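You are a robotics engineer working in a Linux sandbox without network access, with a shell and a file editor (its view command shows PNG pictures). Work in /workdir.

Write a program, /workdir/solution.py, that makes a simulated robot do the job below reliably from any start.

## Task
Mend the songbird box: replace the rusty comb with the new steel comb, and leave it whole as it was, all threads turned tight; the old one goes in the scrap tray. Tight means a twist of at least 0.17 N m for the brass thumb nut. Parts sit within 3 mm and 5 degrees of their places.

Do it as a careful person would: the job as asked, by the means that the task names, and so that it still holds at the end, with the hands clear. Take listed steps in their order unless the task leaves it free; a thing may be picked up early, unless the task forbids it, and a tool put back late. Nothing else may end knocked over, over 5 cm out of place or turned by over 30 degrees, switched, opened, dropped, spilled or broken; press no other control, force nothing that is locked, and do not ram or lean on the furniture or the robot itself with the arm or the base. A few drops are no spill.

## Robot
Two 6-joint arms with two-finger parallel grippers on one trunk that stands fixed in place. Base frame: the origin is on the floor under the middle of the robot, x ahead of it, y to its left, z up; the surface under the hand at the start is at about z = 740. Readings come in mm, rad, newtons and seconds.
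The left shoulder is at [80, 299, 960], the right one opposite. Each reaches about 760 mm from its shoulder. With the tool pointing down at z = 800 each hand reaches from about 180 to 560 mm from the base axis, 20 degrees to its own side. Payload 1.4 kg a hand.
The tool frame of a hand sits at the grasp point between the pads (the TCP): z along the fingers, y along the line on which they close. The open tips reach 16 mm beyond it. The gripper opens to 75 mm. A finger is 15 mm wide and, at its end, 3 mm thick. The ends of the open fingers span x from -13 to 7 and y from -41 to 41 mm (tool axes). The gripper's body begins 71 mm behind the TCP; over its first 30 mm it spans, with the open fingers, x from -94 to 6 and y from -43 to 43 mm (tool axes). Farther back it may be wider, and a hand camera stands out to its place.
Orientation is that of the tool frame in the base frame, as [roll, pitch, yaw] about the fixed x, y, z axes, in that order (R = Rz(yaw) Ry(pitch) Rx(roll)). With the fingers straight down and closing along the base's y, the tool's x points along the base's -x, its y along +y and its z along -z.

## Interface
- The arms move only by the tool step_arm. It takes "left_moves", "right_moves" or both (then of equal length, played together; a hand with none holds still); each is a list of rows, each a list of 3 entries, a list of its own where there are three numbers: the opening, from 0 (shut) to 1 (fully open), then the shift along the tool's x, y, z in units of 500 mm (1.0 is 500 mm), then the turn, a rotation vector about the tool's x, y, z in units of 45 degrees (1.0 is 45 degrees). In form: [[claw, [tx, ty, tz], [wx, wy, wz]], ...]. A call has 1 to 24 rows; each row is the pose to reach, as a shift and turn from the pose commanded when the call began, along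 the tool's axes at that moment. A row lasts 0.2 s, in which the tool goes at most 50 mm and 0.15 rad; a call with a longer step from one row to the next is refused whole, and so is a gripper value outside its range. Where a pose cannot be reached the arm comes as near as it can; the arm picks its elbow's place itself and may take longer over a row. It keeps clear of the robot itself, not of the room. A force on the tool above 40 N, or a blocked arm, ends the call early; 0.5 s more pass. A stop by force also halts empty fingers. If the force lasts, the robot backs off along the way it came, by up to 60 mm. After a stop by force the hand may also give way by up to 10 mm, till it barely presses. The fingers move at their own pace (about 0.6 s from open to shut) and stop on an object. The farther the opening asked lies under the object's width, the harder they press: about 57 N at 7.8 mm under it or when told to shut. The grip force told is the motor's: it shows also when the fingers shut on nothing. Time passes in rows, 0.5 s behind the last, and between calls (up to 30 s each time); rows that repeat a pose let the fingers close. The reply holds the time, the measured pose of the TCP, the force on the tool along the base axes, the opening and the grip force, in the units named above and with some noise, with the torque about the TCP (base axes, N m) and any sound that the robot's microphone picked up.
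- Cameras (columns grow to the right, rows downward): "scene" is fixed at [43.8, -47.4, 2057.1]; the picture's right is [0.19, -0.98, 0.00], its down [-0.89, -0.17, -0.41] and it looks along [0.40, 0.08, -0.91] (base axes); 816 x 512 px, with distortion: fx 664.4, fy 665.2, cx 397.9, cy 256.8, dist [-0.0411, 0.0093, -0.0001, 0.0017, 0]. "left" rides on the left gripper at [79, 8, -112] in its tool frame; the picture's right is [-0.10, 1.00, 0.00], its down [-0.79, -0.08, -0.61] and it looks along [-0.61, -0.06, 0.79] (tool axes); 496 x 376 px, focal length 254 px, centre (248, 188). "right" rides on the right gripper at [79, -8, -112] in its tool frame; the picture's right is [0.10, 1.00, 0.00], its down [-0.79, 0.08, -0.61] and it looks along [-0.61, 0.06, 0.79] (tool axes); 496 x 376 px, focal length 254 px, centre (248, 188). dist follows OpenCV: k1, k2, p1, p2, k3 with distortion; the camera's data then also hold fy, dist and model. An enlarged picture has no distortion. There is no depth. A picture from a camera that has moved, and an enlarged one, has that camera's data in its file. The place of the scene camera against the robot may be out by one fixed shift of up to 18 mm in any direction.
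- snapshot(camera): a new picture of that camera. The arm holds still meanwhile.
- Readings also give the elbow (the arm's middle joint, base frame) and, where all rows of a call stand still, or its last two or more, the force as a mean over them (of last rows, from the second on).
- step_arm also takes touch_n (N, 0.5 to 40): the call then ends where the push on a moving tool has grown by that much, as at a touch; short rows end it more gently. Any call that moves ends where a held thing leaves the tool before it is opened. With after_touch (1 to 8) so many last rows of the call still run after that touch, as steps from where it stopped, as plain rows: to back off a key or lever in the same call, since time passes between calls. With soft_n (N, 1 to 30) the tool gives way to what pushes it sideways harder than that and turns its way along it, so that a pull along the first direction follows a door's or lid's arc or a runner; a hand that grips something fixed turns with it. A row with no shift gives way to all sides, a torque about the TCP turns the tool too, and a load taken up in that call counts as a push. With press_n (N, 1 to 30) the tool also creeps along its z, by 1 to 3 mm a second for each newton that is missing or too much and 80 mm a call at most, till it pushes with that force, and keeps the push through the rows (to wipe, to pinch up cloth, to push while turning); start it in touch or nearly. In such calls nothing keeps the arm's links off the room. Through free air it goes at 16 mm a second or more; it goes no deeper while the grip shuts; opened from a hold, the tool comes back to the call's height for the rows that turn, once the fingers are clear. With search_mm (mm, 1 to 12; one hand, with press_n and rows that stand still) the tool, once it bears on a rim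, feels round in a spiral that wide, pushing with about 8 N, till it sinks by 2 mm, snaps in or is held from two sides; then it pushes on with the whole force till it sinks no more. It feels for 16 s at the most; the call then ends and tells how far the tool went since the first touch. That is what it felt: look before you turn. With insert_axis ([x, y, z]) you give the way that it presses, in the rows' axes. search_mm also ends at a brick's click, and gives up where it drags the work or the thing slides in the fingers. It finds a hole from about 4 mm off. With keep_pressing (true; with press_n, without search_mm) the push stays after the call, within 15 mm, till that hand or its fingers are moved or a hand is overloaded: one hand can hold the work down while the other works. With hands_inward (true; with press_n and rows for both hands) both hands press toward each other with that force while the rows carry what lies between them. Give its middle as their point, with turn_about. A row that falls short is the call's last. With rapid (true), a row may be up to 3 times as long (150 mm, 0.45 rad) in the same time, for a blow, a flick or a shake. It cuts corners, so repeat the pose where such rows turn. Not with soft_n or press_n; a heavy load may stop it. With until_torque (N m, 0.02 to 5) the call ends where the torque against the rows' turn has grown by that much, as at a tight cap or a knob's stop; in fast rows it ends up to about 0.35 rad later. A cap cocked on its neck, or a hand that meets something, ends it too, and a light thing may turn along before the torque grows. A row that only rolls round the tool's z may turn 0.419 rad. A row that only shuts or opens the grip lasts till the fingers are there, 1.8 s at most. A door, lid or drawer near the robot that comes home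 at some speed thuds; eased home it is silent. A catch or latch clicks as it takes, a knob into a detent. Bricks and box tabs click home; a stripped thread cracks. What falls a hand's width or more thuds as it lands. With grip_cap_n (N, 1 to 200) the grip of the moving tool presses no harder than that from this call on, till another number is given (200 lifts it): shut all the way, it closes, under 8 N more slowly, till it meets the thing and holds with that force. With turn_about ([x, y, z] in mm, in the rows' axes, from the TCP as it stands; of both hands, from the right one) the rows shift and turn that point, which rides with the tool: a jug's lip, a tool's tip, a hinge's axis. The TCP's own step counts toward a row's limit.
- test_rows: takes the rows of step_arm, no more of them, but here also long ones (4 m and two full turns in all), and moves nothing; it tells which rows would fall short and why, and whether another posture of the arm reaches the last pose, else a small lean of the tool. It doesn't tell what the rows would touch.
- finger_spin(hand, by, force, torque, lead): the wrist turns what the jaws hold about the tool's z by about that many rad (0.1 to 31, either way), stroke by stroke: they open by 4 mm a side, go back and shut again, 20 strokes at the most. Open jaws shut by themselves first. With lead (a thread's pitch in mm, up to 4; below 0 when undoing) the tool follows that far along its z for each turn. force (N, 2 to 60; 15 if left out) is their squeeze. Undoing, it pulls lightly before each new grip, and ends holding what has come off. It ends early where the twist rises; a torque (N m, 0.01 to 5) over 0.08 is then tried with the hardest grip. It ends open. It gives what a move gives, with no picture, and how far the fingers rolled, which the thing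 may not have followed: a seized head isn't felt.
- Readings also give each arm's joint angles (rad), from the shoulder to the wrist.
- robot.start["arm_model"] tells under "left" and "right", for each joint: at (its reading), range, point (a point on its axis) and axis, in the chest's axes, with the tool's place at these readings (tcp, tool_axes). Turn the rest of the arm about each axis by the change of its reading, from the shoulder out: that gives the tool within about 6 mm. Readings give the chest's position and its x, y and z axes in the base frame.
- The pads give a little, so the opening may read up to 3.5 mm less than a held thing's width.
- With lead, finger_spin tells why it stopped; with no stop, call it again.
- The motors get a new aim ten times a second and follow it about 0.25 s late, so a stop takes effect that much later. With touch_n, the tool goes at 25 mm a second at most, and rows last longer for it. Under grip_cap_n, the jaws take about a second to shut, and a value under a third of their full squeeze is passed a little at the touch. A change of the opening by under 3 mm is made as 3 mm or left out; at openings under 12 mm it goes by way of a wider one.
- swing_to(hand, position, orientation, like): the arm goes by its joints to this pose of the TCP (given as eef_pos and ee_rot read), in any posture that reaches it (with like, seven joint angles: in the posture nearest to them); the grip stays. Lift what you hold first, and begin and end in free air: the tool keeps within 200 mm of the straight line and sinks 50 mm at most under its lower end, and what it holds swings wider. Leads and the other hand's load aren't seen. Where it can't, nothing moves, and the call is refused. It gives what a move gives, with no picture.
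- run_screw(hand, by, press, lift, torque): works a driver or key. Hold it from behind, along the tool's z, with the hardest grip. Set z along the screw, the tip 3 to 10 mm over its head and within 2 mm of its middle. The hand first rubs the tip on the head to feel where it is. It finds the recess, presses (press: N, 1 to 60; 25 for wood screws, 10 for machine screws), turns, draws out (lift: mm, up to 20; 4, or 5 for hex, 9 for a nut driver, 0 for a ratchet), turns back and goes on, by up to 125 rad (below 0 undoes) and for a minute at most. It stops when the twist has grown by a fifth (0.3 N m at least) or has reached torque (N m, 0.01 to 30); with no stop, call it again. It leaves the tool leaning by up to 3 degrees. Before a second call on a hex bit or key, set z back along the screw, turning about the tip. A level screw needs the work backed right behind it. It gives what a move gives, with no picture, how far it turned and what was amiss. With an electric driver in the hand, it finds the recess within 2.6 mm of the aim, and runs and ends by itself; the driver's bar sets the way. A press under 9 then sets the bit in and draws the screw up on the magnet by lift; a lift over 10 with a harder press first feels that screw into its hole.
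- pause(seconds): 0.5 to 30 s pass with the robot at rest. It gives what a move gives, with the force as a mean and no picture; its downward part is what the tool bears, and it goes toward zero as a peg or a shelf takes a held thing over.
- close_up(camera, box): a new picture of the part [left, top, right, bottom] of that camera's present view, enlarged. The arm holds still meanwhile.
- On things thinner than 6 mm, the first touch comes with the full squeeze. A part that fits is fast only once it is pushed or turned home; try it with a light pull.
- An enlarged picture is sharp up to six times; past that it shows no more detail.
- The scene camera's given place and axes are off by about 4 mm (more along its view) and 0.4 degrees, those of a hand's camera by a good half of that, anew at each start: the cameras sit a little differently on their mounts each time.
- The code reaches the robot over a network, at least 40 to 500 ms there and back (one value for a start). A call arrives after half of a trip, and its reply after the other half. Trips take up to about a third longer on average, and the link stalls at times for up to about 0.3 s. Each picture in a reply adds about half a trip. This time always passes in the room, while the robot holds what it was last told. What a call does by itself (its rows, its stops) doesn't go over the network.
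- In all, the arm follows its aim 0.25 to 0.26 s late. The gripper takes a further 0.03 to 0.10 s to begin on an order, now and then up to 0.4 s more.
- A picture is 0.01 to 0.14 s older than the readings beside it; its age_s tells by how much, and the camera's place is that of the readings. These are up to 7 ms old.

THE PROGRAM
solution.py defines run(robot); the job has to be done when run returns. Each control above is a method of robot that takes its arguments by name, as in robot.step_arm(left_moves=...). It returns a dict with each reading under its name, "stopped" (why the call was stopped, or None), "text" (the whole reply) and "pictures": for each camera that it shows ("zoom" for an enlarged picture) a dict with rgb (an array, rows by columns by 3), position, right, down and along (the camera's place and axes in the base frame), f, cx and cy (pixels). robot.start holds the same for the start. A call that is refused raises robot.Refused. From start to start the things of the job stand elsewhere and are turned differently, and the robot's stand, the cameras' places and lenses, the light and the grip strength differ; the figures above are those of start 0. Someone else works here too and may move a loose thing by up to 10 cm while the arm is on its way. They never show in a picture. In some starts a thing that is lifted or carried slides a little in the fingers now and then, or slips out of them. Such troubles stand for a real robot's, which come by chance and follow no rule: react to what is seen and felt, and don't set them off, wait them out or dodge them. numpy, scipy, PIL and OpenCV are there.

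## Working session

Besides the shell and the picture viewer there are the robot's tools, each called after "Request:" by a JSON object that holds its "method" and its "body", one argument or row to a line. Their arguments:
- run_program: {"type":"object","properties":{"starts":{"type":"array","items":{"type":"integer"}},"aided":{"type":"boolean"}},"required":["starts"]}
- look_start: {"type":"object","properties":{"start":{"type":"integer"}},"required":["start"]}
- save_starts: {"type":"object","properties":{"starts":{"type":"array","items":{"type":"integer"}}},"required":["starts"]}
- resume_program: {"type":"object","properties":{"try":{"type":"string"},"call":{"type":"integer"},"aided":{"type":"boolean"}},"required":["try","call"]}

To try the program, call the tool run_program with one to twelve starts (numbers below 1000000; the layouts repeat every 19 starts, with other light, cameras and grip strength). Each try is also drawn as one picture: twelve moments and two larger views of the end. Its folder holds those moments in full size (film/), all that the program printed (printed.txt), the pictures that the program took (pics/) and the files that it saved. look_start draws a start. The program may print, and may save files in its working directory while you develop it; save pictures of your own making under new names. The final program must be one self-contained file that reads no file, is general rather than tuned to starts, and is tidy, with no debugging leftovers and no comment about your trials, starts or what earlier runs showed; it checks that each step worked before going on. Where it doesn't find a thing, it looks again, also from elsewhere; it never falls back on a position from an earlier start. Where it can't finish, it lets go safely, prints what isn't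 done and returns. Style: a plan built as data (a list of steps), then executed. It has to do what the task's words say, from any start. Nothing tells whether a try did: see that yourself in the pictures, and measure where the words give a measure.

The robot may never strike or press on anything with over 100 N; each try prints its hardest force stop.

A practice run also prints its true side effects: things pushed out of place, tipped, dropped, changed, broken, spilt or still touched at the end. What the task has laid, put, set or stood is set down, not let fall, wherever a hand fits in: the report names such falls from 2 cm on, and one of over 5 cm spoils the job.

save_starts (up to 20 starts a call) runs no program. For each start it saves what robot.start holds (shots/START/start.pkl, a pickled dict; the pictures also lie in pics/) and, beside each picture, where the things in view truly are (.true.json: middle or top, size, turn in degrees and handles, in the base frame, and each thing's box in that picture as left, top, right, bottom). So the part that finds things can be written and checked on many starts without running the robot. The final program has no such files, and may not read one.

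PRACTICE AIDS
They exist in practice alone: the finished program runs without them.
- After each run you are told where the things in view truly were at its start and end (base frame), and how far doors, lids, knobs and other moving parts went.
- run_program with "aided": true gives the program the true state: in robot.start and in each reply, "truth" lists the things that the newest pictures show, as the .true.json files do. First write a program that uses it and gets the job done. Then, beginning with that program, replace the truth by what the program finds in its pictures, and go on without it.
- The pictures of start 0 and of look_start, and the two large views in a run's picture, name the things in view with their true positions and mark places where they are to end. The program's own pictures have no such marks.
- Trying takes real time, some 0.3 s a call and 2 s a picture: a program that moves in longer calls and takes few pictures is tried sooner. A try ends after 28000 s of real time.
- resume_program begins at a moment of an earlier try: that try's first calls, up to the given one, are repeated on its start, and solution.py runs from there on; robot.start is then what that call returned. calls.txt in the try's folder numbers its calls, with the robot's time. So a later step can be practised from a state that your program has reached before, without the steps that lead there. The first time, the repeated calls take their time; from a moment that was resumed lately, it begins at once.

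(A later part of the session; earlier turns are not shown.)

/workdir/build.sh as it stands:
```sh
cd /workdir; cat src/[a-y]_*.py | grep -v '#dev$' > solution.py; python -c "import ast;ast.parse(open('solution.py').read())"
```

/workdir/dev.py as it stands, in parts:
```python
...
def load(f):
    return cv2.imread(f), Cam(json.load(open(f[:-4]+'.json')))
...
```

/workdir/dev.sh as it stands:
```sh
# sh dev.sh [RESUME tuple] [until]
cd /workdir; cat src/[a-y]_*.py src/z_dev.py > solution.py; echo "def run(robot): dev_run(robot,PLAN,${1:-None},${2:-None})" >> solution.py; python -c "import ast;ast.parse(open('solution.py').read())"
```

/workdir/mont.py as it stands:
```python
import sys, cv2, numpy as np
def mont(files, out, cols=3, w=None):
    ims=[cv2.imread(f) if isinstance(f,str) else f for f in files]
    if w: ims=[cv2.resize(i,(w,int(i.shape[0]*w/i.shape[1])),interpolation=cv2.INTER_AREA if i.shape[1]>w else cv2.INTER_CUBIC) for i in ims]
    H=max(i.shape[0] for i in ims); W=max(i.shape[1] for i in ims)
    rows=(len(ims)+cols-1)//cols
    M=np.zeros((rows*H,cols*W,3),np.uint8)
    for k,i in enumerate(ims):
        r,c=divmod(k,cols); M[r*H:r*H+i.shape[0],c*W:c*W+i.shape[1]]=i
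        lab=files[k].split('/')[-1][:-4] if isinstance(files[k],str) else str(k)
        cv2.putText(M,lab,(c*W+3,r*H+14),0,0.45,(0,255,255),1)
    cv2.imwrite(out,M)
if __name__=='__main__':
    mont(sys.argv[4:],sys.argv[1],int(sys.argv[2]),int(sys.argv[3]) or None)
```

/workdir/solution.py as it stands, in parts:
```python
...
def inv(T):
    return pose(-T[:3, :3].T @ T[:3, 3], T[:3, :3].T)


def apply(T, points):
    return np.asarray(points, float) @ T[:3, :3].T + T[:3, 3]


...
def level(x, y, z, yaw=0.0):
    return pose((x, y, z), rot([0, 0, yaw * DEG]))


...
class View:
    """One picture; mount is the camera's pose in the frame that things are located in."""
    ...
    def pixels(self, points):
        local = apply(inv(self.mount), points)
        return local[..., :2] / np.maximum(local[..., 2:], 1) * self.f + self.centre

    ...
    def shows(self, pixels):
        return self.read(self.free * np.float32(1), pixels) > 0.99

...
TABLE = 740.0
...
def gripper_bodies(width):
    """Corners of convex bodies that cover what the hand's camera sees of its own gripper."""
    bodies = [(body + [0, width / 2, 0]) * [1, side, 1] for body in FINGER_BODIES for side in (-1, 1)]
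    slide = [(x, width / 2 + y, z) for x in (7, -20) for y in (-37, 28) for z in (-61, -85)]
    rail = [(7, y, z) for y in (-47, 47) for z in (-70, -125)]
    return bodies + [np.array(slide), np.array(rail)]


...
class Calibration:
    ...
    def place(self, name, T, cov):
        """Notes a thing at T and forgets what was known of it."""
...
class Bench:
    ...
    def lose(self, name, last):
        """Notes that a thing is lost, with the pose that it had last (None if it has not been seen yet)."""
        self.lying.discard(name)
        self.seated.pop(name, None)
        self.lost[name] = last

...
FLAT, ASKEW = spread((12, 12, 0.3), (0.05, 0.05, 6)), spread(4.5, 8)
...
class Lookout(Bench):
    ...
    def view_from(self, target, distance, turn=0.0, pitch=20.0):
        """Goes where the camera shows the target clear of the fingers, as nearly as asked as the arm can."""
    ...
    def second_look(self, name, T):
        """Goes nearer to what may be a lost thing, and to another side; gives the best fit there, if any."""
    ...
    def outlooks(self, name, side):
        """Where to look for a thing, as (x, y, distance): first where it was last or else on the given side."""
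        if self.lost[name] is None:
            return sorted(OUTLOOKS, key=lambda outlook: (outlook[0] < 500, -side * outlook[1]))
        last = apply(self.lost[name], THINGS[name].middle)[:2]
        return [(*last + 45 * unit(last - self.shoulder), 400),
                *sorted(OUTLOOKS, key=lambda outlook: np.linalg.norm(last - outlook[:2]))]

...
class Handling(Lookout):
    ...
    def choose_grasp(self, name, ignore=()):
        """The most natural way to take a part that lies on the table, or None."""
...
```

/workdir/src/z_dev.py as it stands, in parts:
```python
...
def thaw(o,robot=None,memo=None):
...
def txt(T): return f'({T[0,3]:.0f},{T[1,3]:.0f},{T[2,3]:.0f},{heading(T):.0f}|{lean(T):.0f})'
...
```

View /workdir/v/a.png

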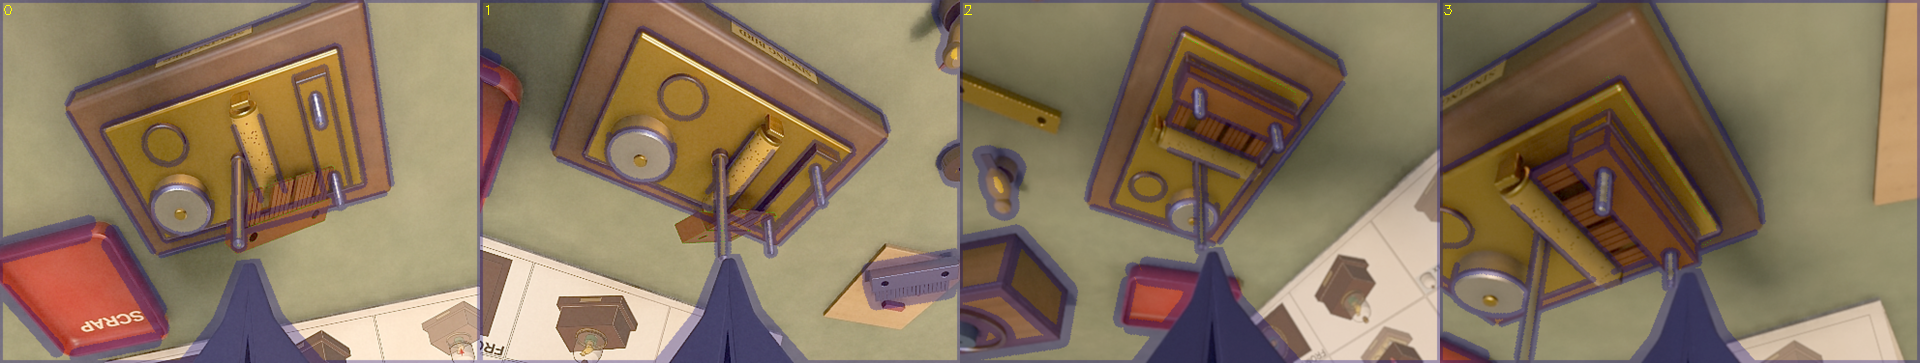

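```bash
cd /workdir && cat > bycall.py <<'E'
import sys,glob,json,cv2,numpy as np
from mont import mont
def table(run):
    calls=[l.split() for l in open(f'runs/{run}/calls.txt')]
    pc=[(int(c[0]),float(c[1])) for c in calls if c[3] in('snapshot','close_up')]
    fs=sorted((f for f in glob.glob(f'runs/{run}/pics/*.png') if '/000_' not in f),key=lambda f:int(f.split('/')[-1].split('_')[0]))
    assert len(pc)==len(fs),(len(pc),len(fs))
    return {c:(t,f) for (c,t),f in zip(pc,fs)}
def bright(im):
    return np.uint8(np.clip(im*(230/max(np.percentile(im,99),60)),0,255))
if __name__=='__main__':
    tb=table(sys.argv[1]); ims=[]
    for c in eval(sys.argv[2]):
        if c not in tb: continue
        im=bright(cv2.imread(tb[c][1])); cv2.putText(im,f'call {c}',(40,18),0,0.6,(255,255,255),1); ims.append(im)
        j=json.load(open(tb[c][1][:-3]+'json')); print(c,tb[c][0],j['position'],j['along'],j['f'])
    mont(ims,'v/a.png',int(sys.argv[3]),int(sys.argv[4]))
E
python bycall.py 046_start180 "[397,402,403,405,413,490,491,493,501,502,582,583,584,586,588,590]" 4 420
```

```text
397 831.1 [244.5, 302.4, 901.7] [0.7262, -0.1007, -0.6802] 1187.4
402 840.5 [186.6, 320.7, 1082.7] [0.6886, -0.1031, -0.7178] 253.8
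403 842.6 [186.6, 320.7, 1082.7] [0.6888, -0.103, -0.7177] 1094.5
405 848.3 [197.3, 287.1, 1068.9] [0.6426, -0.2756, -0.7149] 253.8
413 870.0 [194.6, 378.9, 1066.6] [0.6759, 0.1729, -0.7164] 253.8
490 1124.0 [186.4, 321.0, 1083.8] [0.6933, -0.1081, -0.7125] 253.8
491 1125.8 [186.4, 321.0, 1083.8] [0.6933, -0.108, -0.7125] 1094.5
493 1131.8 [195.7, 286.7, 1067.5] [0.6463, -0.2812, -0.7094] 253.8
501 1154.4 [408.5, 68.8, 914.2] [0.8163, -0.1198, -0.5651] 806.8
502 1155.2 [408.5, 68.8, 914.1] [0.8163, -0.1198, -0.5651] 806.8
582 1417.0 [188.4, 321.4, 1082.7] [0.6906, -0.1074, -0.7152] 253.8
583 1419.1 [188.4, 321.5, 1082.7] [0.6905, -0.1073, -0.7153] 1446.7
584 1421.8 [188.4, 321.5, 1082.7] [0.6904, -0.1073, -0.7154] 1084.2
586 1427.8 [191.1, 342.7, 951.1] [0.4695, -0.3344, -0.8172] 801.8
588 1433.9 [237.4, 399.9, 895.2] [0.0666, -0.7715, -0.6327] 1187.4
590 1436.8 [236.7, 401.5, 865.9] [0.0677, -0.7716, -0.6324] 1133.9
```

View /workdir/v/a.png

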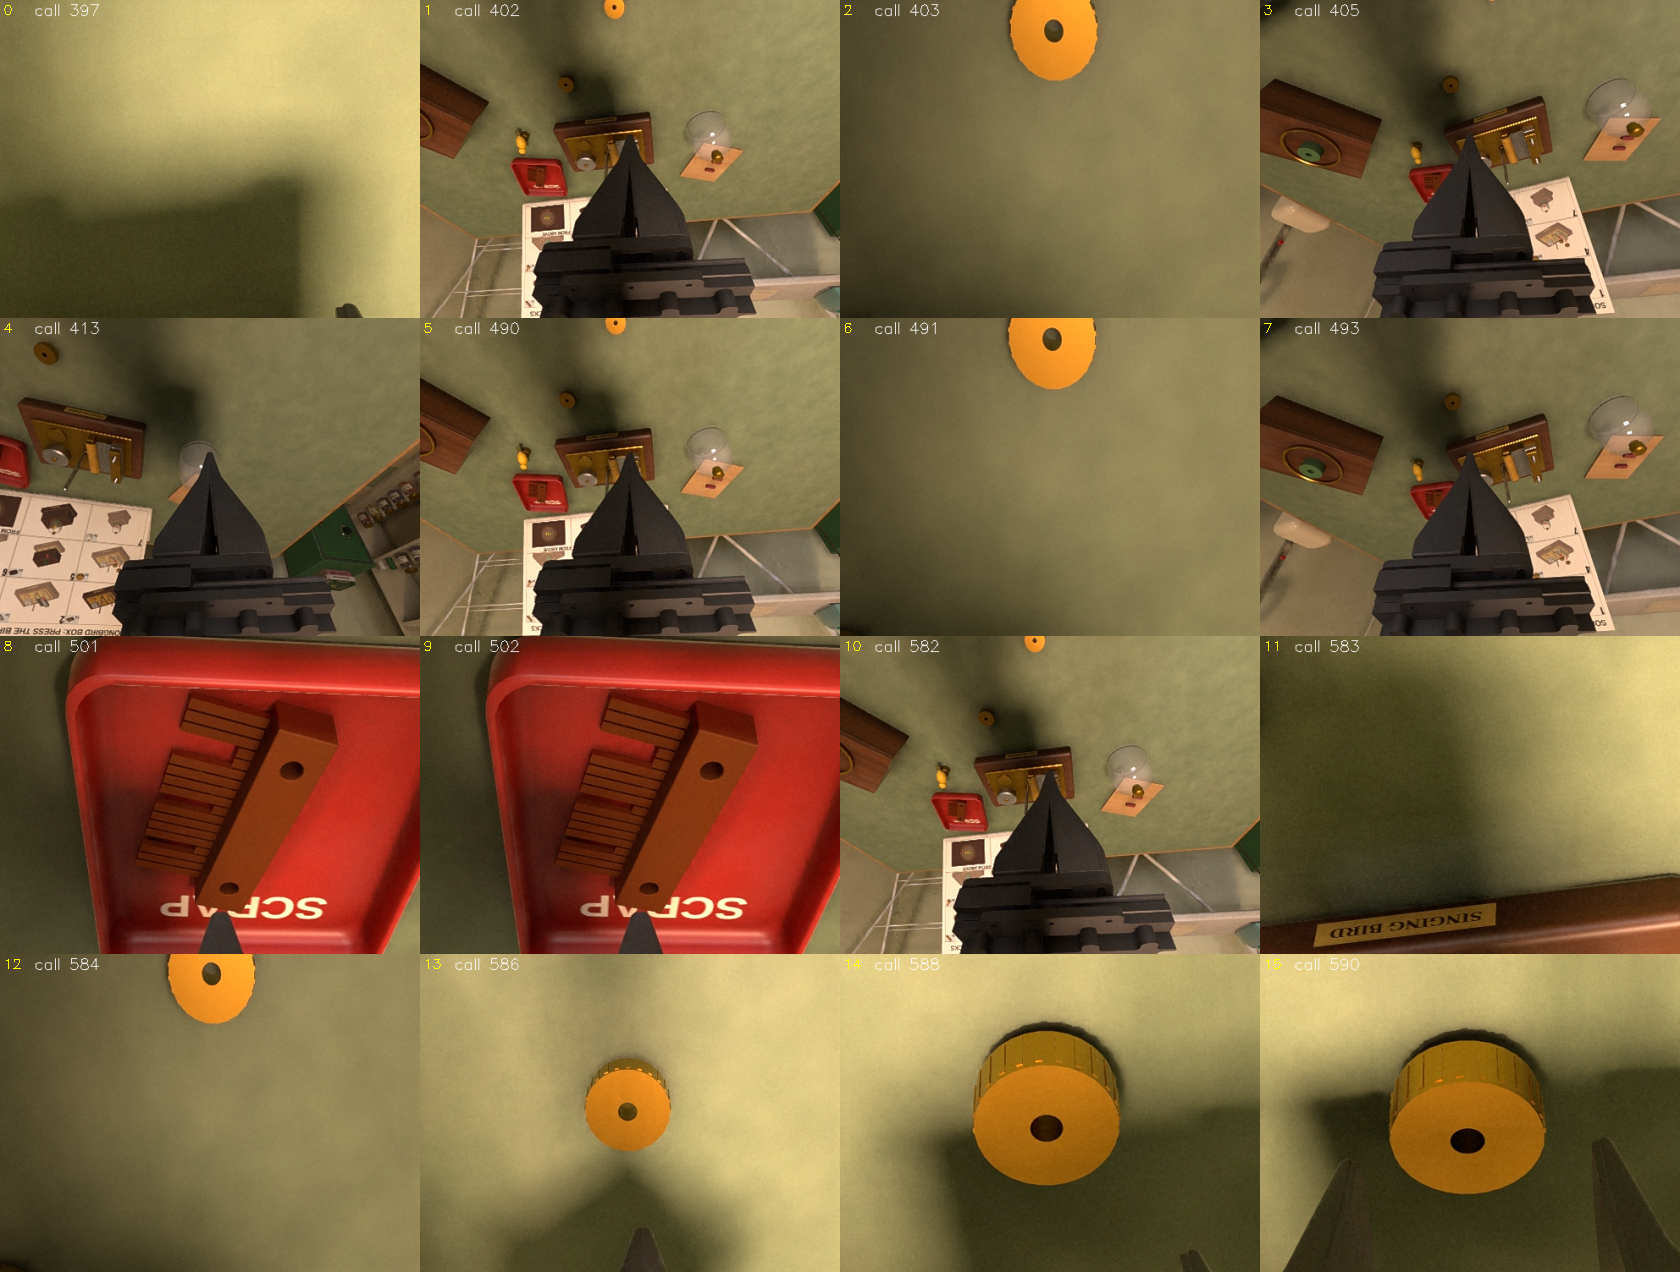

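```bash
cd /workdir && cat src/g_handle.py
```

```text
# ---------------------------------------------------------------- taking and setting down

PITCHES = (-30, -18, 0, 15, 30, 42, 48)
DEPTHS = (8, 12, 14.5)
UNEVEN = 4.5  # a part that is borne this far over the table has met something


def most_upright(part, grasp):
    """The pose nearest to upright in which a hand at this grasp can set a part on the table."""
    slant, axis = 180 - lean(grasp), unit(np.cross(grasp[:3, 2], -UP) + 1e-9 * Y)
    for angle in np.arange(max(0, slant - 48), slant + 1, 2):
        rest = part.resting(rot(angle * DEG * axis))
        if apply(rest @ grasp, BODY)[:, 2].min() > 2:
            break
    return rest


class Handling(Lookout):
    def headroom(self, name, T, hand):
        """How far the hand must rise from this pose for its tips to be over a part at T."""
        return PARTS[name].span(T)[1] - apply(hand, TIP * UP)[2] + 2

    def approach(self, name, grasp, pinch=None, slack=13):
        """Brings the open fingers down round a part, looking at it on the way."""
        arm, self.pinch = self.arm, pinch or PARTS[name].pinches[0]
        above = self.headroom(name, self.where(name), self.where(name) @ grasp)
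        arm.opening = self.pinch.width + slack
        self.travel(raised(self.where(name) @ grasp, above + 35))
        self.look_at(name)
        for height, pace in ((above + 4, 15), (0, 8)):
            goal = raised(self.where(name) @ grasp, height)
            arm.go(raised(goal, arm.T[2, 3] - goal[2, 3]), goal, pace=pace)
            self.check()
            self.look_at(name)
        arm.settle(self.where(name) @ grasp, within=1.2)
        self.check()

    def grip(self, name):
        """Shuts the fingers on a part, again and higher up where they catch what it sits on."""
        arm, width = self.arm, self.pinch.width
        arm.set_opening(0, grip_cap_n=PARTS[name].squeeze)
        for _ in range(2):
            if arm.width > width + 1.2:
                arm.set_opening(arm.width + 8)
                arm.glide([raised(arm.aim, 2.5)], pace=2.5, rest=2)
                arm.set_opening(0)
        if not -2.5 < arm.width - width < 1.2 + width / 40:
            self.lose(name, self.where(name))
            raise Trouble(f"the fingers missed the {name}")
        self.check()

    def carry(self, name, hand):
        """Notes that the part, gripped with the hand at that pose, is squared up by the pads and goes with them."""
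        hold = inv(hand) @ self.where(name)
        point, axis = apply(hold, self.pinch.point), self.pinch.axis
        across = unit(Y - hold[1, 2] * hold[:3, 2]) if axis is None else hold[:3, :3] @ axis
        square = turning(across, np.sign(across[1]) * Y)
        self.held, self.hold, self.balked = name, pose(point * [1, 0, 1], square) @ pose(-point) @ hold, False
        self.seated.pop(name, None)
        self.lying.discard(name)

    def lift(self, name, height):
        """Grips a part and lifts it straight up; the pull grows by steps till the part comes."""
        arm = self.arm
        self.grip(name)
        start = arm.T
        for pull in range(12, 110, 8):
            arm.go(raised(start, pull), pace=4, rest=2)
            if arm.T[2, 3] - start[2, 3] > 7 or arm.stopped:
                break
        else:
            arm.go(start, pace=8)
            raise Trouble(f"the {name} does not come off")
        self.carry(name, start)
        self.check()
        arm.go(raised(start, max(height, arm.T[2, 3] - start[2, 3])), pace=8)
        self.check()
        self.inspect()

    def take_off(self, name):
        part = PARTS[name]
        self.approach(name, part.grasp(part.yaw, part.pitch, along=part.along))
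        self.lift(name, part.free + 15)

    def usable(self, hand, width, ignore=(), room=0.1, gap=8):
        """Whether the hand can go straight down to this pose, within its reach and clear of the things around."""
        hands = [raised(hand, height) for height in (0, 15, 45)]
        points = self.cloud(hands, width)
        return points[:, 2].min() > TABLE - 1 and self.gap(points, ignore) > gap \
            and all(self.arm.room(T) > room for T in hands[::2])

    def choose_grasp(self, name, ignore=()):
        """The most natural way to take a part that lies on the table, or None."""
        part, place = PARTS[name], self.where(name)
        bearing = self.bearing(place[:3, 3])
        turns = range(0, 360, 15) if part.symmetry == 0 else (0, 180)
        keeps_turn = name in ("steel comb", "bird", "cover", "bar", "dome")
        options = [(3 * abs(bank) + 4 * abs(skew) + abs(pitch - part.pitch) + abs(along - part.along)
                    + (70 * (turn != 0) if keeps_turn else abs(wrap(heading(place) + turn - bearing)) / 5),
                    part.yaw + turn + skew, pitch, bank, along)
                   for turn in turns for pitch in {part.pitch, 0, 22, 30, 36, 42} for bank in (0, -8, 8, -16, 16)
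                   for skew in ((0, -15, 15, -30, 30) if name in ("bird", "cover") else (0,))
                   for along in {part.along, -part.leeway, 0}]
        for room, gap in ((0.12, 8), (0.02, 2)):
            for _, yaw, pitch, bank, along in sorted(options):
                grasp = part.grasp(yaw, pitch, bank, along)
                if abs(wrap(heading(place) + yaw - bearing)) < 140 \
                        and self.usable(place @ grasp, part.width + 13, [name, *ignore], room, gap):
                    return grasp
        return None

    def righting_grasp(self, name):
        """The grasp, pinch and slack with which a part can be stood up, or else laid better for that; or None."""
        part, place, options = PARTS[name], self.where(name), []
        for (awkward, pinch, axis, askew), pitch, depth in itertools.product(part.all_pinches(), PITCHES, DEPTHS):
            x, y, z = place[:3, :3] @ axis
            bank = np.arcsin(np.clip(z, -1, 1)) / DEG + askew
            if abs(bank) < 41:
                hand = pinching(apply(place, pinch.point), np.arctan2(-x, y) / DEG, pitch, bank, depth)
                left = lean(most_upright(part, inv(place) @ hand))
                ahead = place[:2, 2] @ level(0, 0, 0, facing(hand))[:2, 0]
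                turn = abs(wrap(facing(hand) - self.bearing(place[:3, 3])))
                cost = (left / 2 if left < part.steady else left + 100 + 30 * ahead) \
                    + abs(bank) / 2 + abs(pitch - 15) / 8 + depth / 2 + turn / 30 + awkward
                options.append((cost, len(options), hand, pinch))
        for slack, room, gap in ((13, 0.08, 1.2), (7, 0.02, 0.4)):
            for _, _, hand, pinch in sorted(options):
                if part.gap(place, self.cloud([hand], pinch.width + 5)) > 0 \
                        and self.usable(hand, pinch.width + slack, (), room, gap):
                    return inv(place) @ hand, pinch, slack
        return None

    def plan_shove(self, name):
        """The poses between which the shut fingertips push a part to where there is most room, or None."""
        part, place, options = PARTS[name], self.where(name), []
        core, point = apply(place, part.core), apply(place, np.mean(part.bulk[0].bounds, axis=0))
        point[2] = max(TABLE + 3, point[2] - 2)
        for angle in range(0, 360, 15):
            way = level(0, 0, 0, angle)[:3, 0]
            behind = next(s for s in itertools.count(0, 2) if part.gap(place, np.array([point - s * way])) > 11)
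            for length in range(6, 130, 6):
                if self.gap(core + length * way + 2 * UP, [name]) <= 0:
                    break
                end, landed = point + length * way, core + length * way - (core[:, 2].min() - TABLE) * UP
                cost = length / 10 - min(self.gap(landed, [name]), 40) + max(0, 320 - end[0]) / 2 \
                    + max(0, np.linalg.norm(end[:2] - self.shoulder) - 480) / 2
                if length % 30 == 0:
                    options.append((cost, len(options), point - behind * way, (length + 8) * way))
        for (_, _, start, stroke), lift, bank, pitch, turn in itertools.product(
                sorted(options)[:30], (0, 2.5), (0, -15, 15), (15, 0, 35), (0, -30, 30, -60, 60)):
            hand = pinching(start + lift * UP, self.bearing(start) + turn, pitch, bank, TIP + 5.8 * np.tan(pitch * DEG))
            if all(self.usable(pose(share * stroke) @ hand, 0, [name] if share else (), 0.03, 1)
                   for share in np.linspace(0, 1, 6)):
                return hand, pose(stroke) @ hand
        return None

    def shove(self, name):
        """Pushes a part that the fingers can't take elsewhere, to be found again; gives the trouble to raise."""
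        arm, hands, last = self.arm, self.plan_shove(name), self.where(name)
        if hands:
            arm.opening, grasps = 0, [inv(self.where(name)) @ hand for hand in hands]
            self.travel(raised(hands[0], self.headroom(name, self.where(name), hands[0]) + 25))
            self.look_at(name)
            start, end = (self.where(name) @ grasp for grasp in grasps)
            arm.go(raised(start, arm.T[2, 3] - start[2, 3]), start, pace=8)
            arm.settle(start, within=1.2)
            self.check()
            arm.go(end, pace=5, touch_n=16)
            last = pose((arm.T - start)[:3, 3]) @ last
            arm.glide([raised(arm.reading, 60)], pace=8)
        self.lose(name, last)
        return Trouble(f"the {name} lay where the fingers can't take it")

    def stand_up(self, name):
        """Brings a part that has fallen over or onto the box upright on the table, a quarter turn at a time."""
        for _ in range(5):
            if lean(self.where(name)) < 25 and not self.over_box(apply(self.where(name), PARTS[name].middle)):
                return
            way = self.righting_grasp(name)
            if way is None:
                raise self.shove(name)
            self.approach(name, *way)
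            self.lift(name, 25)
            self.set_down(self.parking())
        raise Trouble(f"the {name} does not stand up")

    def pick_up(self, name):
        """Takes a part from the table; another one that is in the hand's way is first put elsewhere."""
        self.stand_up(name)
        grasp = self.choose_grasp(name)
        if grasp is None:
            for other in sorted(self.lying & set(PARTS) - {name}):
                if not self.in_tray(other) and self.choose_grasp(name, [other]) is not None \
                        and self.choose_grasp(other) is not None:
                    self.shunned.append(self.where(other)[:3, 3])
                    self.pick_up(other)
                    self.set_down(self.parking())
                    return self.pick_up(name)
            raise self.shove(name)
        self.approach(name, grasp)
        self.lift(name, 25)

    def lower(self, goal, lag=5.0, most=25.0):
        """Lowers the held part to the goal and on till something bears it; tells by how much it ends above it."""
        arm, hand = self.arm, goal @ inv(self.hold)
        for depth in np.arange(lag + 2, most + 1, 5):
            arm.go(raised(hand, -depth), pace=4, rest=2)
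            self.check()
            if arm.T[2, 3] - hand[2, 3] + depth > lag:
                break
        return arm.T[2, 3] - hand[2, 3]

    def let_go(self):
        """Eases off the push, opens and rises clear; gives the pose where the part was left."""
        arm, name = self.arm, self.held
        arm.glide([raised(arm.reading, -1)], pace=5)
        left = arm.T @ self.hold
        arm.set_opening(self.pinch.width + 11)
        self.held = None
        arm.go(raised(arm.T, self.headroom(name, left, arm.T) + 12), pace=8)
        return left

    def set_down(self, spot):
        """Sets the held part down at a spot on a level surface and sees how it lies; a spot that fails is shunned."""
        name, part = self.held, PARTS[self.held]
        self.travel(raised(spot, 25) @ inv(self.hold))
        self.inspect()
        self.arm.go(raised(spot, 8) @ inv(self.hold), pace=8, rest=0)
        height = self.lower(spot)
        self.shunned.append(spot[:3, 3])
        high = height > (UNEVEN if part.radius < 50 and lean(spot) < 3 else 2 * UNEVEN)
        if high and not self.balked:
            self.balked = True
            raise Trouble(f"something is in the way of the {name}")
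        left, flat = self.let_go(), part.span(spot)[0] < TABLE + 1
        if high or flat and lean(spot) > 10:
            self.lose(name, left)
            self.find(name)
        else:
            cov = spread((4, 4, 0.2), (0.1, 0.1, 3)) if flat and height < UNEVEN else spread((4, 4, 2), (2, 2, 3))
            self.calibration.place(name, level(*left[:2, 3], TABLE + TRAY_FLOOR * (not flat), heading(left)), cov)
            self.lying.add(name)
            self.look_at(name)
        if not high:
            self.shunned.pop()

    def lanes(self):
        """Points that the hand will sweep where it has to work low: at the comb's seat, the tray and the new comb."""
        old, new = PARTS["rusty comb"], PARTS["steel comb"]
        grasp = old.grasp(0, old.pitch, along=old.along)
        hands = [self.places["box"] @ old.seat @ grasp]
        if "rusty comb" in self.seated:
            hands += [self.tray_spot(old, inv(grasp)) @ grasp @ pose((0, side, 0)) for side in (-12, 12)]
        if "steel comb" in self.lying:
            place = self.places["steel comb"]
            hands += [place @ new.grasp(turn, 40) for turn in (0, 180)
                      if abs(wrap(heading(place) + turn - self.bearing(place[:3, 3]))) < 110]
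        return self.cloud(hands, 30)

    def parking(self, wish=None):
        """A free spot for the held part, near the box and out of the hand's way; if it can, it allows the grasp wish.

        A part that can't be stood upright as it is held is laid with its top towards the hand that takes it next.
        """
        part, lanes, grasp = PARTS[self.held], self.lanes(), inv(self.hold)
        body, rest, options = box_points(part.low, part.high, 25), most_upright(part, grasp), ([], [])
        if lean(rest) > part.steady:
            wish = inv(rest) @ pinching(10 * UP, np.arctan2(*-rest[1::-1, 2]) / DEG, PITCHES[-1], 0, 8)
        hands, width = [grasp] + ([] if wish is None else [wish]), self.pinch.width + 13
        lifts = [max(6 * (lean(rest) > 1), -self.cloud([rest @ hand], width)[:, 2].min()) for hand in hands]
        for x, y, turn in itertools.product(range(270, 471, 25), range(-60, 571, 30), range(-90, 91, 30)):
            point = np.array([x, y, TABLE])
            bearing = self.bearing(point)
            spot = level(*point, bearing + turn - facing(rest @ grasp)) @ rest
            turns = [abs(wrap(facing(spot @ hand) - bearing)) for hand in hands]
            if np.linalg.norm(point[:2] - self.shoulder) > 240:
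                far = np.linalg.norm(point[:2] - self.places["box"][:2, 3]) + max(0, 340 - x)
                shunned = any(np.linalg.norm(point - other) < 40 + part.radius for other in self.shunned)
                options[shunned].append((far + turns[0] + 1.5 * sum(turns[1:]), len(options[shunned]), spot, turns))
        for choice, count, margin in itertools.product(options, range(len(hands), 0, -1), (45, 25, 10)):
            for _, _, spot, turns in sorted(choice):
                points = apply(spot, body)
                if max(turns[:count]) < 100 and points[:, 0].min() > NEAR_EDGE and self.gap(points) > margin \
                        and part.gap(spot, lanes) > margin * 0.6 \
                        and all(self.usable(raised(spot @ hand, lift), width, room=0.15, gap=margin * 0.6)
                                for hand, lift in zip(hands[:count], lifts)):
                    return spot
        raise Trouble(f"there is no room to put the {self.held} down")

    def tray_spot(self, part, hold):
        """The old comb's pose in the tray, its far end raised only if the hand can't reach otherwise."""
        middle = self.places["tray"][:3, 3]
        back = level(0, 0, 0, -facing(inv(hold))) @ pose((0, -part.middle[1], 0))
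        heel = pose((part.low[0], 0, 0))
        for tilt, short, turn in itertools.product(range(0, 33, 4), (0, 10), (0, -15, 15, -30, 30)):
            spot = level(*middle[:2], TABLE + TRAY_FLOOR, self.bearing(middle) + turn) @ pose((-short, 0, 0)) \
                @ heel @ pose(axes=rot([0, -tilt * DEG, 0])) @ inv(heel) @ back
            if self.usable(spot @ inv(hold), part.width + 11, ["tray"], room=0.01):
                return spot
        raise Trouble("the tray is out of reach")
```

```bash
cd /workdir && cat src/c_hand.py && cat t48.py | head -40 && ls runs/045_start166
```

```text
# ---------------------------------------------------------------- the arm

TABLE = 740.0
FULL_OPENING = 75.0
TIP = 15.5
JOINTS = [0, 1, 3, 4, 5, 6]
FINGER_EDGES = np.array([
    [(6.0, 2.6, 16), (5.8, 7.2, -9)], [(6.0, 8.9, -15), (5.6, 22.1, -46)], [(5.8, 0.4, 15.4), (5.8, 2, 15.4)],
    [(3.8, 0, 15), (-3.2, 0, 15)], [(-6.1, 0, 14), (-22.5, 0, -6)], [(-22.5, 0, -8), (-35.8, 0, -31)]])
FINGER_BODIES = [
    np.array([(6, 0, 15.4), (6, 2.6, 15.4), (-5, 0, 15), (-5, 2.6, 15), (6, 8, -12), (6, 0, -12), (-24, 0, -8),
              (-24, 8, -12)]),
    np.array([(6, 8, -12), (6, 0, -12), (-23, 0, -7), (-62, 0, -75), (6, 0, -64), (6, 26, -52), (6, 26, -64),
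              (-62, 26, -75)])]


def gripper_bodies(width):
    """Corners of convex bodies that cover what the hand's camera sees of its own gripper."""
    bodies = [(body + [0, width / 2, 0]) * [1, side, 1] for body in FINGER_BODIES for side in (-1, 1)]
    slide = [(x, width / 2 + y, z) for x in (7, -20) for y in (-37, 28) for z in (-61, -85)]
    rail = [(7, y, z) for y in (-47, 47) for z in (-70, -125)]
    return bodies + [np.array(slide), np.array(rail)]


def finger_outline(width):
    return [Lines(*[(ends + [0, width / 2, 0]) * [1, side, 1] for ends in FINGER_EDGES for side in (-1, 1)])]


class Trouble(Exception):
    """A step did not work."""


class Kinematics:
    def __init__(self, model, chest):
        self.at, self.limits = np.array(model["at"])[JOINTS], np.array(model["range"])[JOINTS]
        self.points = np.array(model["point"])[JOINTS] + chest
        self.axes = unit(np.array(model["axis"])[JOINTS])
        self.tool = pose(np.add(model["tcp"], chest), frame(*model["tool_axes"]))
        self.limits += [0.03, -0.03]
        self.limits[2, 0] = 0.25

    def forward(self, q):
        """The tool's pose, and its nudges (in its own axes) per radian of each joint."""
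        T, points, axes = np.eye(4), [], []
        for point, axis, turn in zip(self.points, self.axes, rot(self.axes * (q - self.at)[:, None])):
            points.append(apply(T, point))
            axes.append(T[:3, :3] @ axis)
            T = T @ pose(point - turn @ point, turn)
        T, axes = T @ self.tool, np.array(axes)
        return T, np.hstack([np.cross(axes, T[:3, 3] - points) @ T[:3, :3], axes @ T[:3, :3]]).T

    def inverse(self, T, near=(0, 0.5, 1.3, 0.9, 1.57, 0), bend=0.0):
        """Joint angles for the pose T, with the elbow bent by bend at least, and by how many mm they miss it."""
        q, (low, high) = np.array(near), self.limits.T.copy()
        low[2] = max(low[2], bend)
        scale = np.array([1, 1, 1, 200, 200, 200])
        for _ in range(50):
            now, rates = self.forward(q)
            miss, rates = as_nudge(inv(now) @ T) * scale, rates * scale[:, None]
            if np.linalg.norm(miss) < 0.05:
                break
            slope = rates.T @ miss
            rates = rates * ~((q <= low) & (slope < 0) | (q >= high) & (slope > 0))
            step = np.linalg.solve(rates.T @ rates + (5 + 120 * np.linalg.norm(miss)) * np.eye(6), rates.T @ miss)
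            if np.abs(step).max() < 1e-4:
                break
            q = np.clip(q + step * min(1, 0.4 / np.abs(step).max()), low, high)
        return q, np.linalg.norm(miss)

    def room(self, T):
        """Radians left to the nearest joint limit at the pose T; below zero where it is out of reach."""
        q, miss = self.inverse(T)
        gaps = np.minimum(q - self.limits[:, 0], self.limits[:, 1] - q) * [1, 1, 0.5, 1, 1, 1]
        return gaps.min() if miss < 0.3 else -miss / 200


class Calibration:
    """A Kalman filter for where the hand truly is beside its readings, and for the places of things.

    Each joint has an offset that varies smoothly with its angle and its load. What that leaves
    unexplained is a local error, which is forgotten as the hand moves away.
    """

    LOCAL = spread(0.9, 0.2)
    OWN = 36

    def __init__(self, kinematics):
        self.kinematics, self.places, self.slots = kinematics, {}, {}
        joint = np.array([[0.8, 1.5, 1.5, 1.5, 1.5, 4.0], [0.5, 1, 1, 1, 0.7, 0.4], [0.5, 1, 1, 1, 0.7, 0.4],
                          [0, 4, 8, 12, 8, 0]]).ravel() * DEG
        self.x = np.zeros(self.OWN)
        self.P = np.diag(np.r_[joint ** 2, np.diag(self.LOCAL), np.diag(spread((1.5, 3, 1.5), 0.3))])
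        self.last = None

    def place(self, name, T, cov):
        """Notes a thing at T and forgets what was known of it."""
        if name not in self.slots:
            self.slots[name] = slice(len(self.x), len(self.x) + 6)
            self.x, self.P = np.pad(self.x, (0, 6)), np.pad(self.P, (0, 6))
        slot, self.places[name] = self.slots[name], T
        self.P[slot], self.P[:, slot] = 0, 0
        self.P[slot, slot] = cov

    def loosen(self, name, cov):
        self.P[self.slots[name], self.slots[name]] += cov

    def features(self, q):
        T, rates = self.kinematics.forward(q)
        load = -T[2, :3] @ (rates[:3] + np.cross(rates[3:].T, [-40, 0, -120]).T) / 1000
        swing = q - [0.2, 0.5, 1.4, 1.0, 1.57, 0]
        terms = (np.ones(6), np.sin(swing), np.cos(swing) - 1, load - [0, 0.42, 0.3, 0.05, 0, 0])
        return T, rates, np.hstack([np.diag(term) for term in terms])

    def error(self, q):
        """The true pose of the hand in the frame of its reading."""
        T, _, features = self.features(q)
        return inv(T) @ self.kinematics.forward(q + features @ self.x[:24])[0] @ nudge(self.x[24:30] + self.x[30:36])

    def moved(self, reading):
        if self.last is not None:
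            step = as_nudge(inv(self.last) @ reading)
            keep = np.exp(-(np.linalg.norm(step[:3]) + 150 * np.linalg.norm(step[3:])) / 250)
            self.x[24:30] *= keep
            self.P[24:30] *= keep
            self.P[:, 24:30] *= keep
            self.P[24:30, 24:30] += (1 - keep ** 2) * self.LOCAL
        self.last = reading

    def expect(self, name, q, reading):
        """A thing's pose in the hand's frame, its covariance, and its slope by the filter's state."""
        T = inv(reading @ self.error(q)) @ self.places[name]
        _, rates, features = self.features(q)
        carry, H = adjoint(inv(T)), np.zeros((6, len(self.x)))
        H[:, :self.OWN] = -carry @ np.hstack([rates @ features, np.eye(6), np.eye(6)])
        H[:, self.slots[name]] = np.eye(6)
        return T, H @ self.P @ H.T + carry @ spread(0.15, 0.08) @ carry.T, H

    def learn(self, fit, H):
        """Takes over a fit that began from what expect gave."""
        gain = self.P @ H.T @ fit.prior
        self.x += gain @ as_nudge(inv(fit.guess) @ fit.T)
        self.P -= gain @ (np.linalg.inv(fit.prior) - fit.cov) @ gain.T
        for name, slot in self.slots.items():
            self.places[name] = self.places[name] @ nudge(self.x[slot])
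        self.x[self.OWN:] = 0


class Arm:
    """One arm, moved and measured in true coordinates."""

    def __init__(self, robot, side):
        self.robot, self.side = robot, side
        self.kinematics = Kinematics(robot.start["arm_model"][side], np.array(robot.start["chest position"]))
        self.calibration = Calibration(self.kinematics)
        self.take(robot.start)
        self.aim, self.opening = self.reading, self.width
        picture = robot.start["pictures"][side]
        camera = pose(picture["position"], frame(picture["right"], picture["down"], picture["along"]))
        self.mount = inv(self.reading) @ camera
        self.f, self.middle = picture["f"], np.array(picture["rgb"].shape[1::-1]) / 2

    def take(self, reply):
        get = lambda name: reply[f"{self.side}_{name}"]
        self.reply, self.text, self.stopped = reply, reply["text"], reply["stopped"]
        self.reading = pose(get("eef_pos"), Rotation.from_euler("xyz", get("ee_rot")).as_matrix())
        self.q, self.width = np.array(get("joint angles"))[JOINTS], get("gripper_width")
        self.force = np.array(reply.get(f"{self.side}_mean force", get("contact_force")))
        self.torque = np.array(get("ft_torque"))
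        self.calibration.moved(self.reading)

    @property
    def T(self):
        return self.reading @ self.calibration.error(self.q)

    def as_read(self, T):
        """The reading at which the hand is truly at T."""
        reading = T @ inv(self.calibration.error(self.q))
        q = self.kinematics.inverse(reading)[0]
        q = self.kinematics.inverse(T @ inv(self.calibration.error(q)), q)[0]
        return T @ inv(self.calibration.error(q))

    def room(self, T):
        return self.kinematics.room(self.as_read(T))

    def reachable(self, aims):
        """The aims, each drawn back within the joints' ranges."""
        q, kept = self.q, []
        for aim in aims:
            q, miss = self.kinematics.inverse(aim, q)
            kept.append(aim if miss < 0.3 else self.kinematics.forward(q)[0])
        return kept

    def send(self, aims, openings=None, **options):
        """Plays the aims, one a row. After a stop or a pressing call the aim is where the hand is."""
        rows, aims = [], self.reachable(aims)
        for aim, self.opening in zip(aims, openings or [self.opening] * len(aims)):
            x = as_nudge(inv(self.aim) @ aim)
            rows.append([min(1.0, self.opening / FULL_OPENING), list(x[:3] / 500), list(x[3:] / (45 * DEG))])
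        self.take(self.robot.step_arm(**{f"{self.side}_moves": rows}, **options))
        row = re.search(r"stopped in row (\d+).*lies on the row's line", self.stopped or "")
        if row:
            start, end = [self.aim, *aims][int(row[1]) - 1:int(row[1]) + 1]
            scale = np.array([1, 1, 1, 100, 100, 100])
            way, got = (as_nudge(inv(start) @ T) for T in (end, self.reading))
            self.aim = start @ nudge(way * ((way * scale) @ (got * scale)) / max((way * scale) @ (way * scale), 1e-6))
        else:
            self.aim = self.reading if self.stopped or "out of reach" in self.text or "press_n" in options else aims[-1]

    def glide(self, goals, pace=30.0, rest=1, **options):
        """Runs straight through the goals (as read), pace mm a row; slower where the arm falls short."""
        aims, last = [], self.aim
        for goal in goals:
            x = as_nudge(inv(last) @ goal)
            n = int(max(np.linalg.norm(x[:3]) / pace, np.linalg.norm(x[3:]) / min(0.13, pace / 150))) + 1
            aims += [last @ nudge(x * (k + 1) / n) for k in range(n)]
            last = goal
        aims += [last] * rest
        for first in range(0, len(aims), 24):
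            self.send(aims[first:first + 24], **options)
            short = re.search(r"out of reach.*?row (\d+)", self.text)
            if short and not self.stopped and pace > 8:
                return self.glide(aims[first + int(short[1]) - 1:], pace / 2, 0, **options)
            self.stopped = self.stopped or short and "the pose is out of reach"
            if self.stopped:
                break

    def go(self, *goals, **options):
        self.glide([self.as_read(goal) for goal in goals], **options)

    def settle(self, goal, within=0.6, tries=5):
        """Creeps to the goal against the joints' friction."""
        wanted = self.as_read(goal)
        for _ in range(tries):
            miss = as_nudge(inv(self.reading) @ wanted)
            if np.linalg.norm(miss[:3]) < within or self.stopped:
                break
            self.send([self.aim @ nudge(0.6 * miss)] * 2)

    def set_opening(self, width, **options):
        self.opening = width
        self.send([self.aim] * 3, **options)

    def picture(self, box):
        if box is None:
            return self.robot.snapshot(camera=self.side)["pictures"][self.side]
        return self.robot.close_up(camera=self.side, box=[int(round(v)) for v in box])["pictures"]["zoom"]

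    def view(self, box=None, bare=False):
        """What the hand's camera shows, or a part of it enlarged, in the hand's frame. Grainy pictures are averaged."""
        pictures = []
        while True:
            pictures.append(self.picture(box))
            mean = np.mean([picture["rgb"] for picture in pictures], axis=0)
            view = View({**pictures[0], "rgb": mean}, self.mount, () if bare else gripper_bodies(self.width))
            if view.grain < 0.026 or len(pictures) == 3:
                log(f"    grain {view.grain:.3f} of {len(pictures)}") if len(pictures) > 1 else 0 #dev
                return view

    def close_up(self, point, radius):
        """An enlarged picture of what lies within radius of a point in the hand's frame."""
        seen = apply(inv(self.mount), point)
        scale = self.f / max(seen[2], 1)
        half = np.clip(radius * scale / self.middle[1], 1 / 6, 1) * self.middle
        centre = np.clip(seen[:2] * scale + self.middle, half, 2 * self.middle - half)
        return self.view([*centre - half, *centre + half])
from t46 import *
run,tag,picks,name=CASES['comb42']; job,V=views_at(run,tag,picks); part=PARTS[name]
rng=np.random.default_rng(0); R=[]
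sh=box_points((-8,-8,-8),(8,8,8),4)
for r in Rotation.random(5000,random_state=1).as_matrix():
    T=pose((23,21,62),r)@pose(-part.middle)
    v=sum(Marks(w,part.shape,T,(),8,whole=True).likeness(T,sh@r,4) for w in V); R.append((v.max(),T@pose(sh[v.argmax()]@r)))
G=part.likeliest(R,14,8,20); out=[]
S.log=lambda *a:out.append(' '.join(map(str,a)))
f=job.identify_on_box(name,V,G); print('\n'.join(out)); print(txt(f.T),f.merit,apply(f.T,part.middle),f.T[2,:3])
dv.mont([dv.overlay(v,[(part.shape,f.T)],k=2) for v in V],'v/a.png',3,620)
calls.txt
ck_0.pkl
ck_1.pkl
ck_10.pkl
ck_11.pkl
ck_12.pkl
ck_13.pkl
ck_14.pkl
ck_15.pkl
ck_16.pkl
ck_17.pkl
ck_18.pkl
ck_19.pkl
ck_2.pkl
ck_3.pkl
ck_4.pkl
ck_5.pkl
ck_6.pkl
ck_7.pkl
ck_8.pkl
ck_9.pkl
dbg.txt
film.png
fits.pkl
log.pkl
printed.txt
solution.py
```

```bash
cd /workdir && sh dev.sh && cp solution.py soldev.py && sh build.sh && grep -h "parking ->" runs/045_*/dbg.txt runs/038_*/dbg.txt | sed 's/.*(\([0-9]*\),\([-0-9]*\),.*/\1/' | sort -n | uniq -c
cat > t50.py <<'E'
import sys,pickle,numpy as np,time
import soldev as S
from soldev import *
S.log=lambda *a:None
def load(run,tag):
    job=thaw(pickle.load(open(f'runs/{run}/ck_{tag}.pkl','rb'))['job']); job.outlines={}
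    job.went=None
    job.travel=lambda h:setattr(job,'went',h)
    return job
def visible(job,hand,p,r):
    mount=hand@job.arm.mount
    v=View(dict(rgb=np.zeros((376,496,3)),f=job.arm.f,cx=248,cy=188),job.arm.mount,gripper_bodies(0))
    pts=p[:,None]+np.array([[r,0,0],[-r,0,0],[0,r,0],[0,-r,0],[0,0,r]])
    return v.shows(v.pixels(apply(inv(hand),pts))).all(axis=1)
if __name__=='__main__':
    job=load('045_start166',13); name='far nut'
    print({n:txt(job.places[n]) for n in job.lying})
    last=job.places[name]; job.lose(name,last); job.arm.opening=0
    xs=np.arange(190,760,20); ys=np.arange(740,-240,-20)
    P=np.array([[x,y,TABLE] for x in xs for y in ys],float); cover=np.zeros(len(P),int)
    for x,y,d in job.outlooks(name,0):
        ok=job.view_from(np.array([x,y,TABLE]),d,pitch=np.interp(x,(300,560),(5,25)))
        print((round(x),round(y),d),ok,ok and txt(job.went))
        if ok: cover+=visible(job,job.went,P,16)
    for x,row in list(zip(xs,cover.reshape(len(xs),-1)))[::-1]: print(x,''.join(str(c) if c else '.' for c in row))
    for x in range(330,190,-20):
        row=''
        for y in range(700,-200,-50):
            T=level(x,y,TABLE); job.identify=lambda n,T:True
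            a=job.second_look(name,T)
            job.calibration.place(name,T,ASKEW); job.lying.add(name); del job.lost[name]
            g=job.choose_grasp(name); job.lose(name,last)
            row+=' '+('v' if a else '-')+('g' if g is not None else '-')
        print(x,row,flush=True)
E
time python t50.py
```

```text
      1 270
      1 284
      2 295
      3 320
      2 334
      1 335
      2 342
     28 345
      2 347
      1 354
      1 355
      1 363
     22 370
      1 374
      1 375
      7 395
      8 399
      1 410
      1 419
      1 420
      1 423
      2 424
      1 430
      4 445
      1 449
      1 459
      1 460
     26 470
      1 474
{'bird': '(403,269,740,85|0)', 'dome': '(375,149,740,-26|0)', 'rusty comb': '(621,12,744,-28|0)', 'box': '(537,192,740,-1|0)', 'cover': '(441,422,740,17|0)', 'near nut': '(471,31,740,-93|0)', 'tray': '(615,2,740,-0|0)', 'far nut': '(371,32,740,-130|0)'}
(405, 3, 400) True (317,100,974,-41|165)
(380, 0, 380) True (318,78,968,-43|170)
(380, 220, 380) True (288,258,968,-14|170)
(560, -10, 400) True (425,93,948,-32|155)
(560, 220, 480) True (340,276,1003,-9|155)
(560, 240, 340) True (437,267,907,-7|155)
(380, 440, 380) True (284,414,968,24|170)
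(580, 440, 380) True (427,414,934,15|155)
(420, 600, 380) True (320,536,958,40|165)
750 1112234555544444455665565545555677755555554432222
730 1112233555554444555665565545556777655555544423222
710 1111233455554444556665555545556776555555544333333
690 1111233455555444556665555545567776555555444433344
670 2111133345555444556665556565577766555555445334444
650 2211133345555545556665557566677765555555454344444
630 2221123344555555566665557567777665555555554444443
610 2222123344455555566665557677777665555556664444433
590 2222222334455555566665556877776665555666664443333
570 2222222334445555666665556777766655556666654433333
550 2222223334445555666665556767766655566666644333333
530 2222223343444555666665556766666655666666533333333
510 3222223334444555666655567766556566666666433333333
490 3332222334544445666655556765555666666664333333333
470 2333223333454444555655544555556566666654333344433
450 2233333333344334444433334455565555665554334444333
430 2222333333233223334333333334665555555554444444444
410 2222222222233333332222333333554455445555445444444
390 2222222222223333222222222233344444444555554444444
370 2222222222223332222222222222224444444445444444444
350 2222222222222222222222222222211334444443444444433
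330 2222222222221111222222222221111133333333344443222
310 2222222222111111111222221111111113333333333332222
290 222222222111111111111.111111111112333333333222222
270 222222211111111111......1111111111233333332222222
250 222222111111111............1111111123333222222222
230 11221111111...................1111112332222222222
210 11111111.........................1111122222222222
190 1...1..............................1..22222222222
330  vg vg vg vg vg vg vg vg vg vg vg v- vg vg vg vg vg vg
310  vg vg vg vg vg vg vg vg vg vg vg vg vg vg vg vg vg vg
290  vg vg vg vg vg vg vg vg vg vg vg vg vg vg vg vg vg vg
270  vg vg vg vg vg vg vg vg vg vg vg vg vg vg vg vg vg vg
250  vg vg vg vg vg vg vg vg -g -g vg vg vg vg vg vg vg vg
230  vg vg vg vg vg vg -g -g -g -g -g vg vg vg vg vg vg vg
210  vg vg vg vg vg vg -- -- -- -- -- -- v- v- v- v- v- v-
real	1m8.711s
user	1m7.881s
sys	0m0.111s
```

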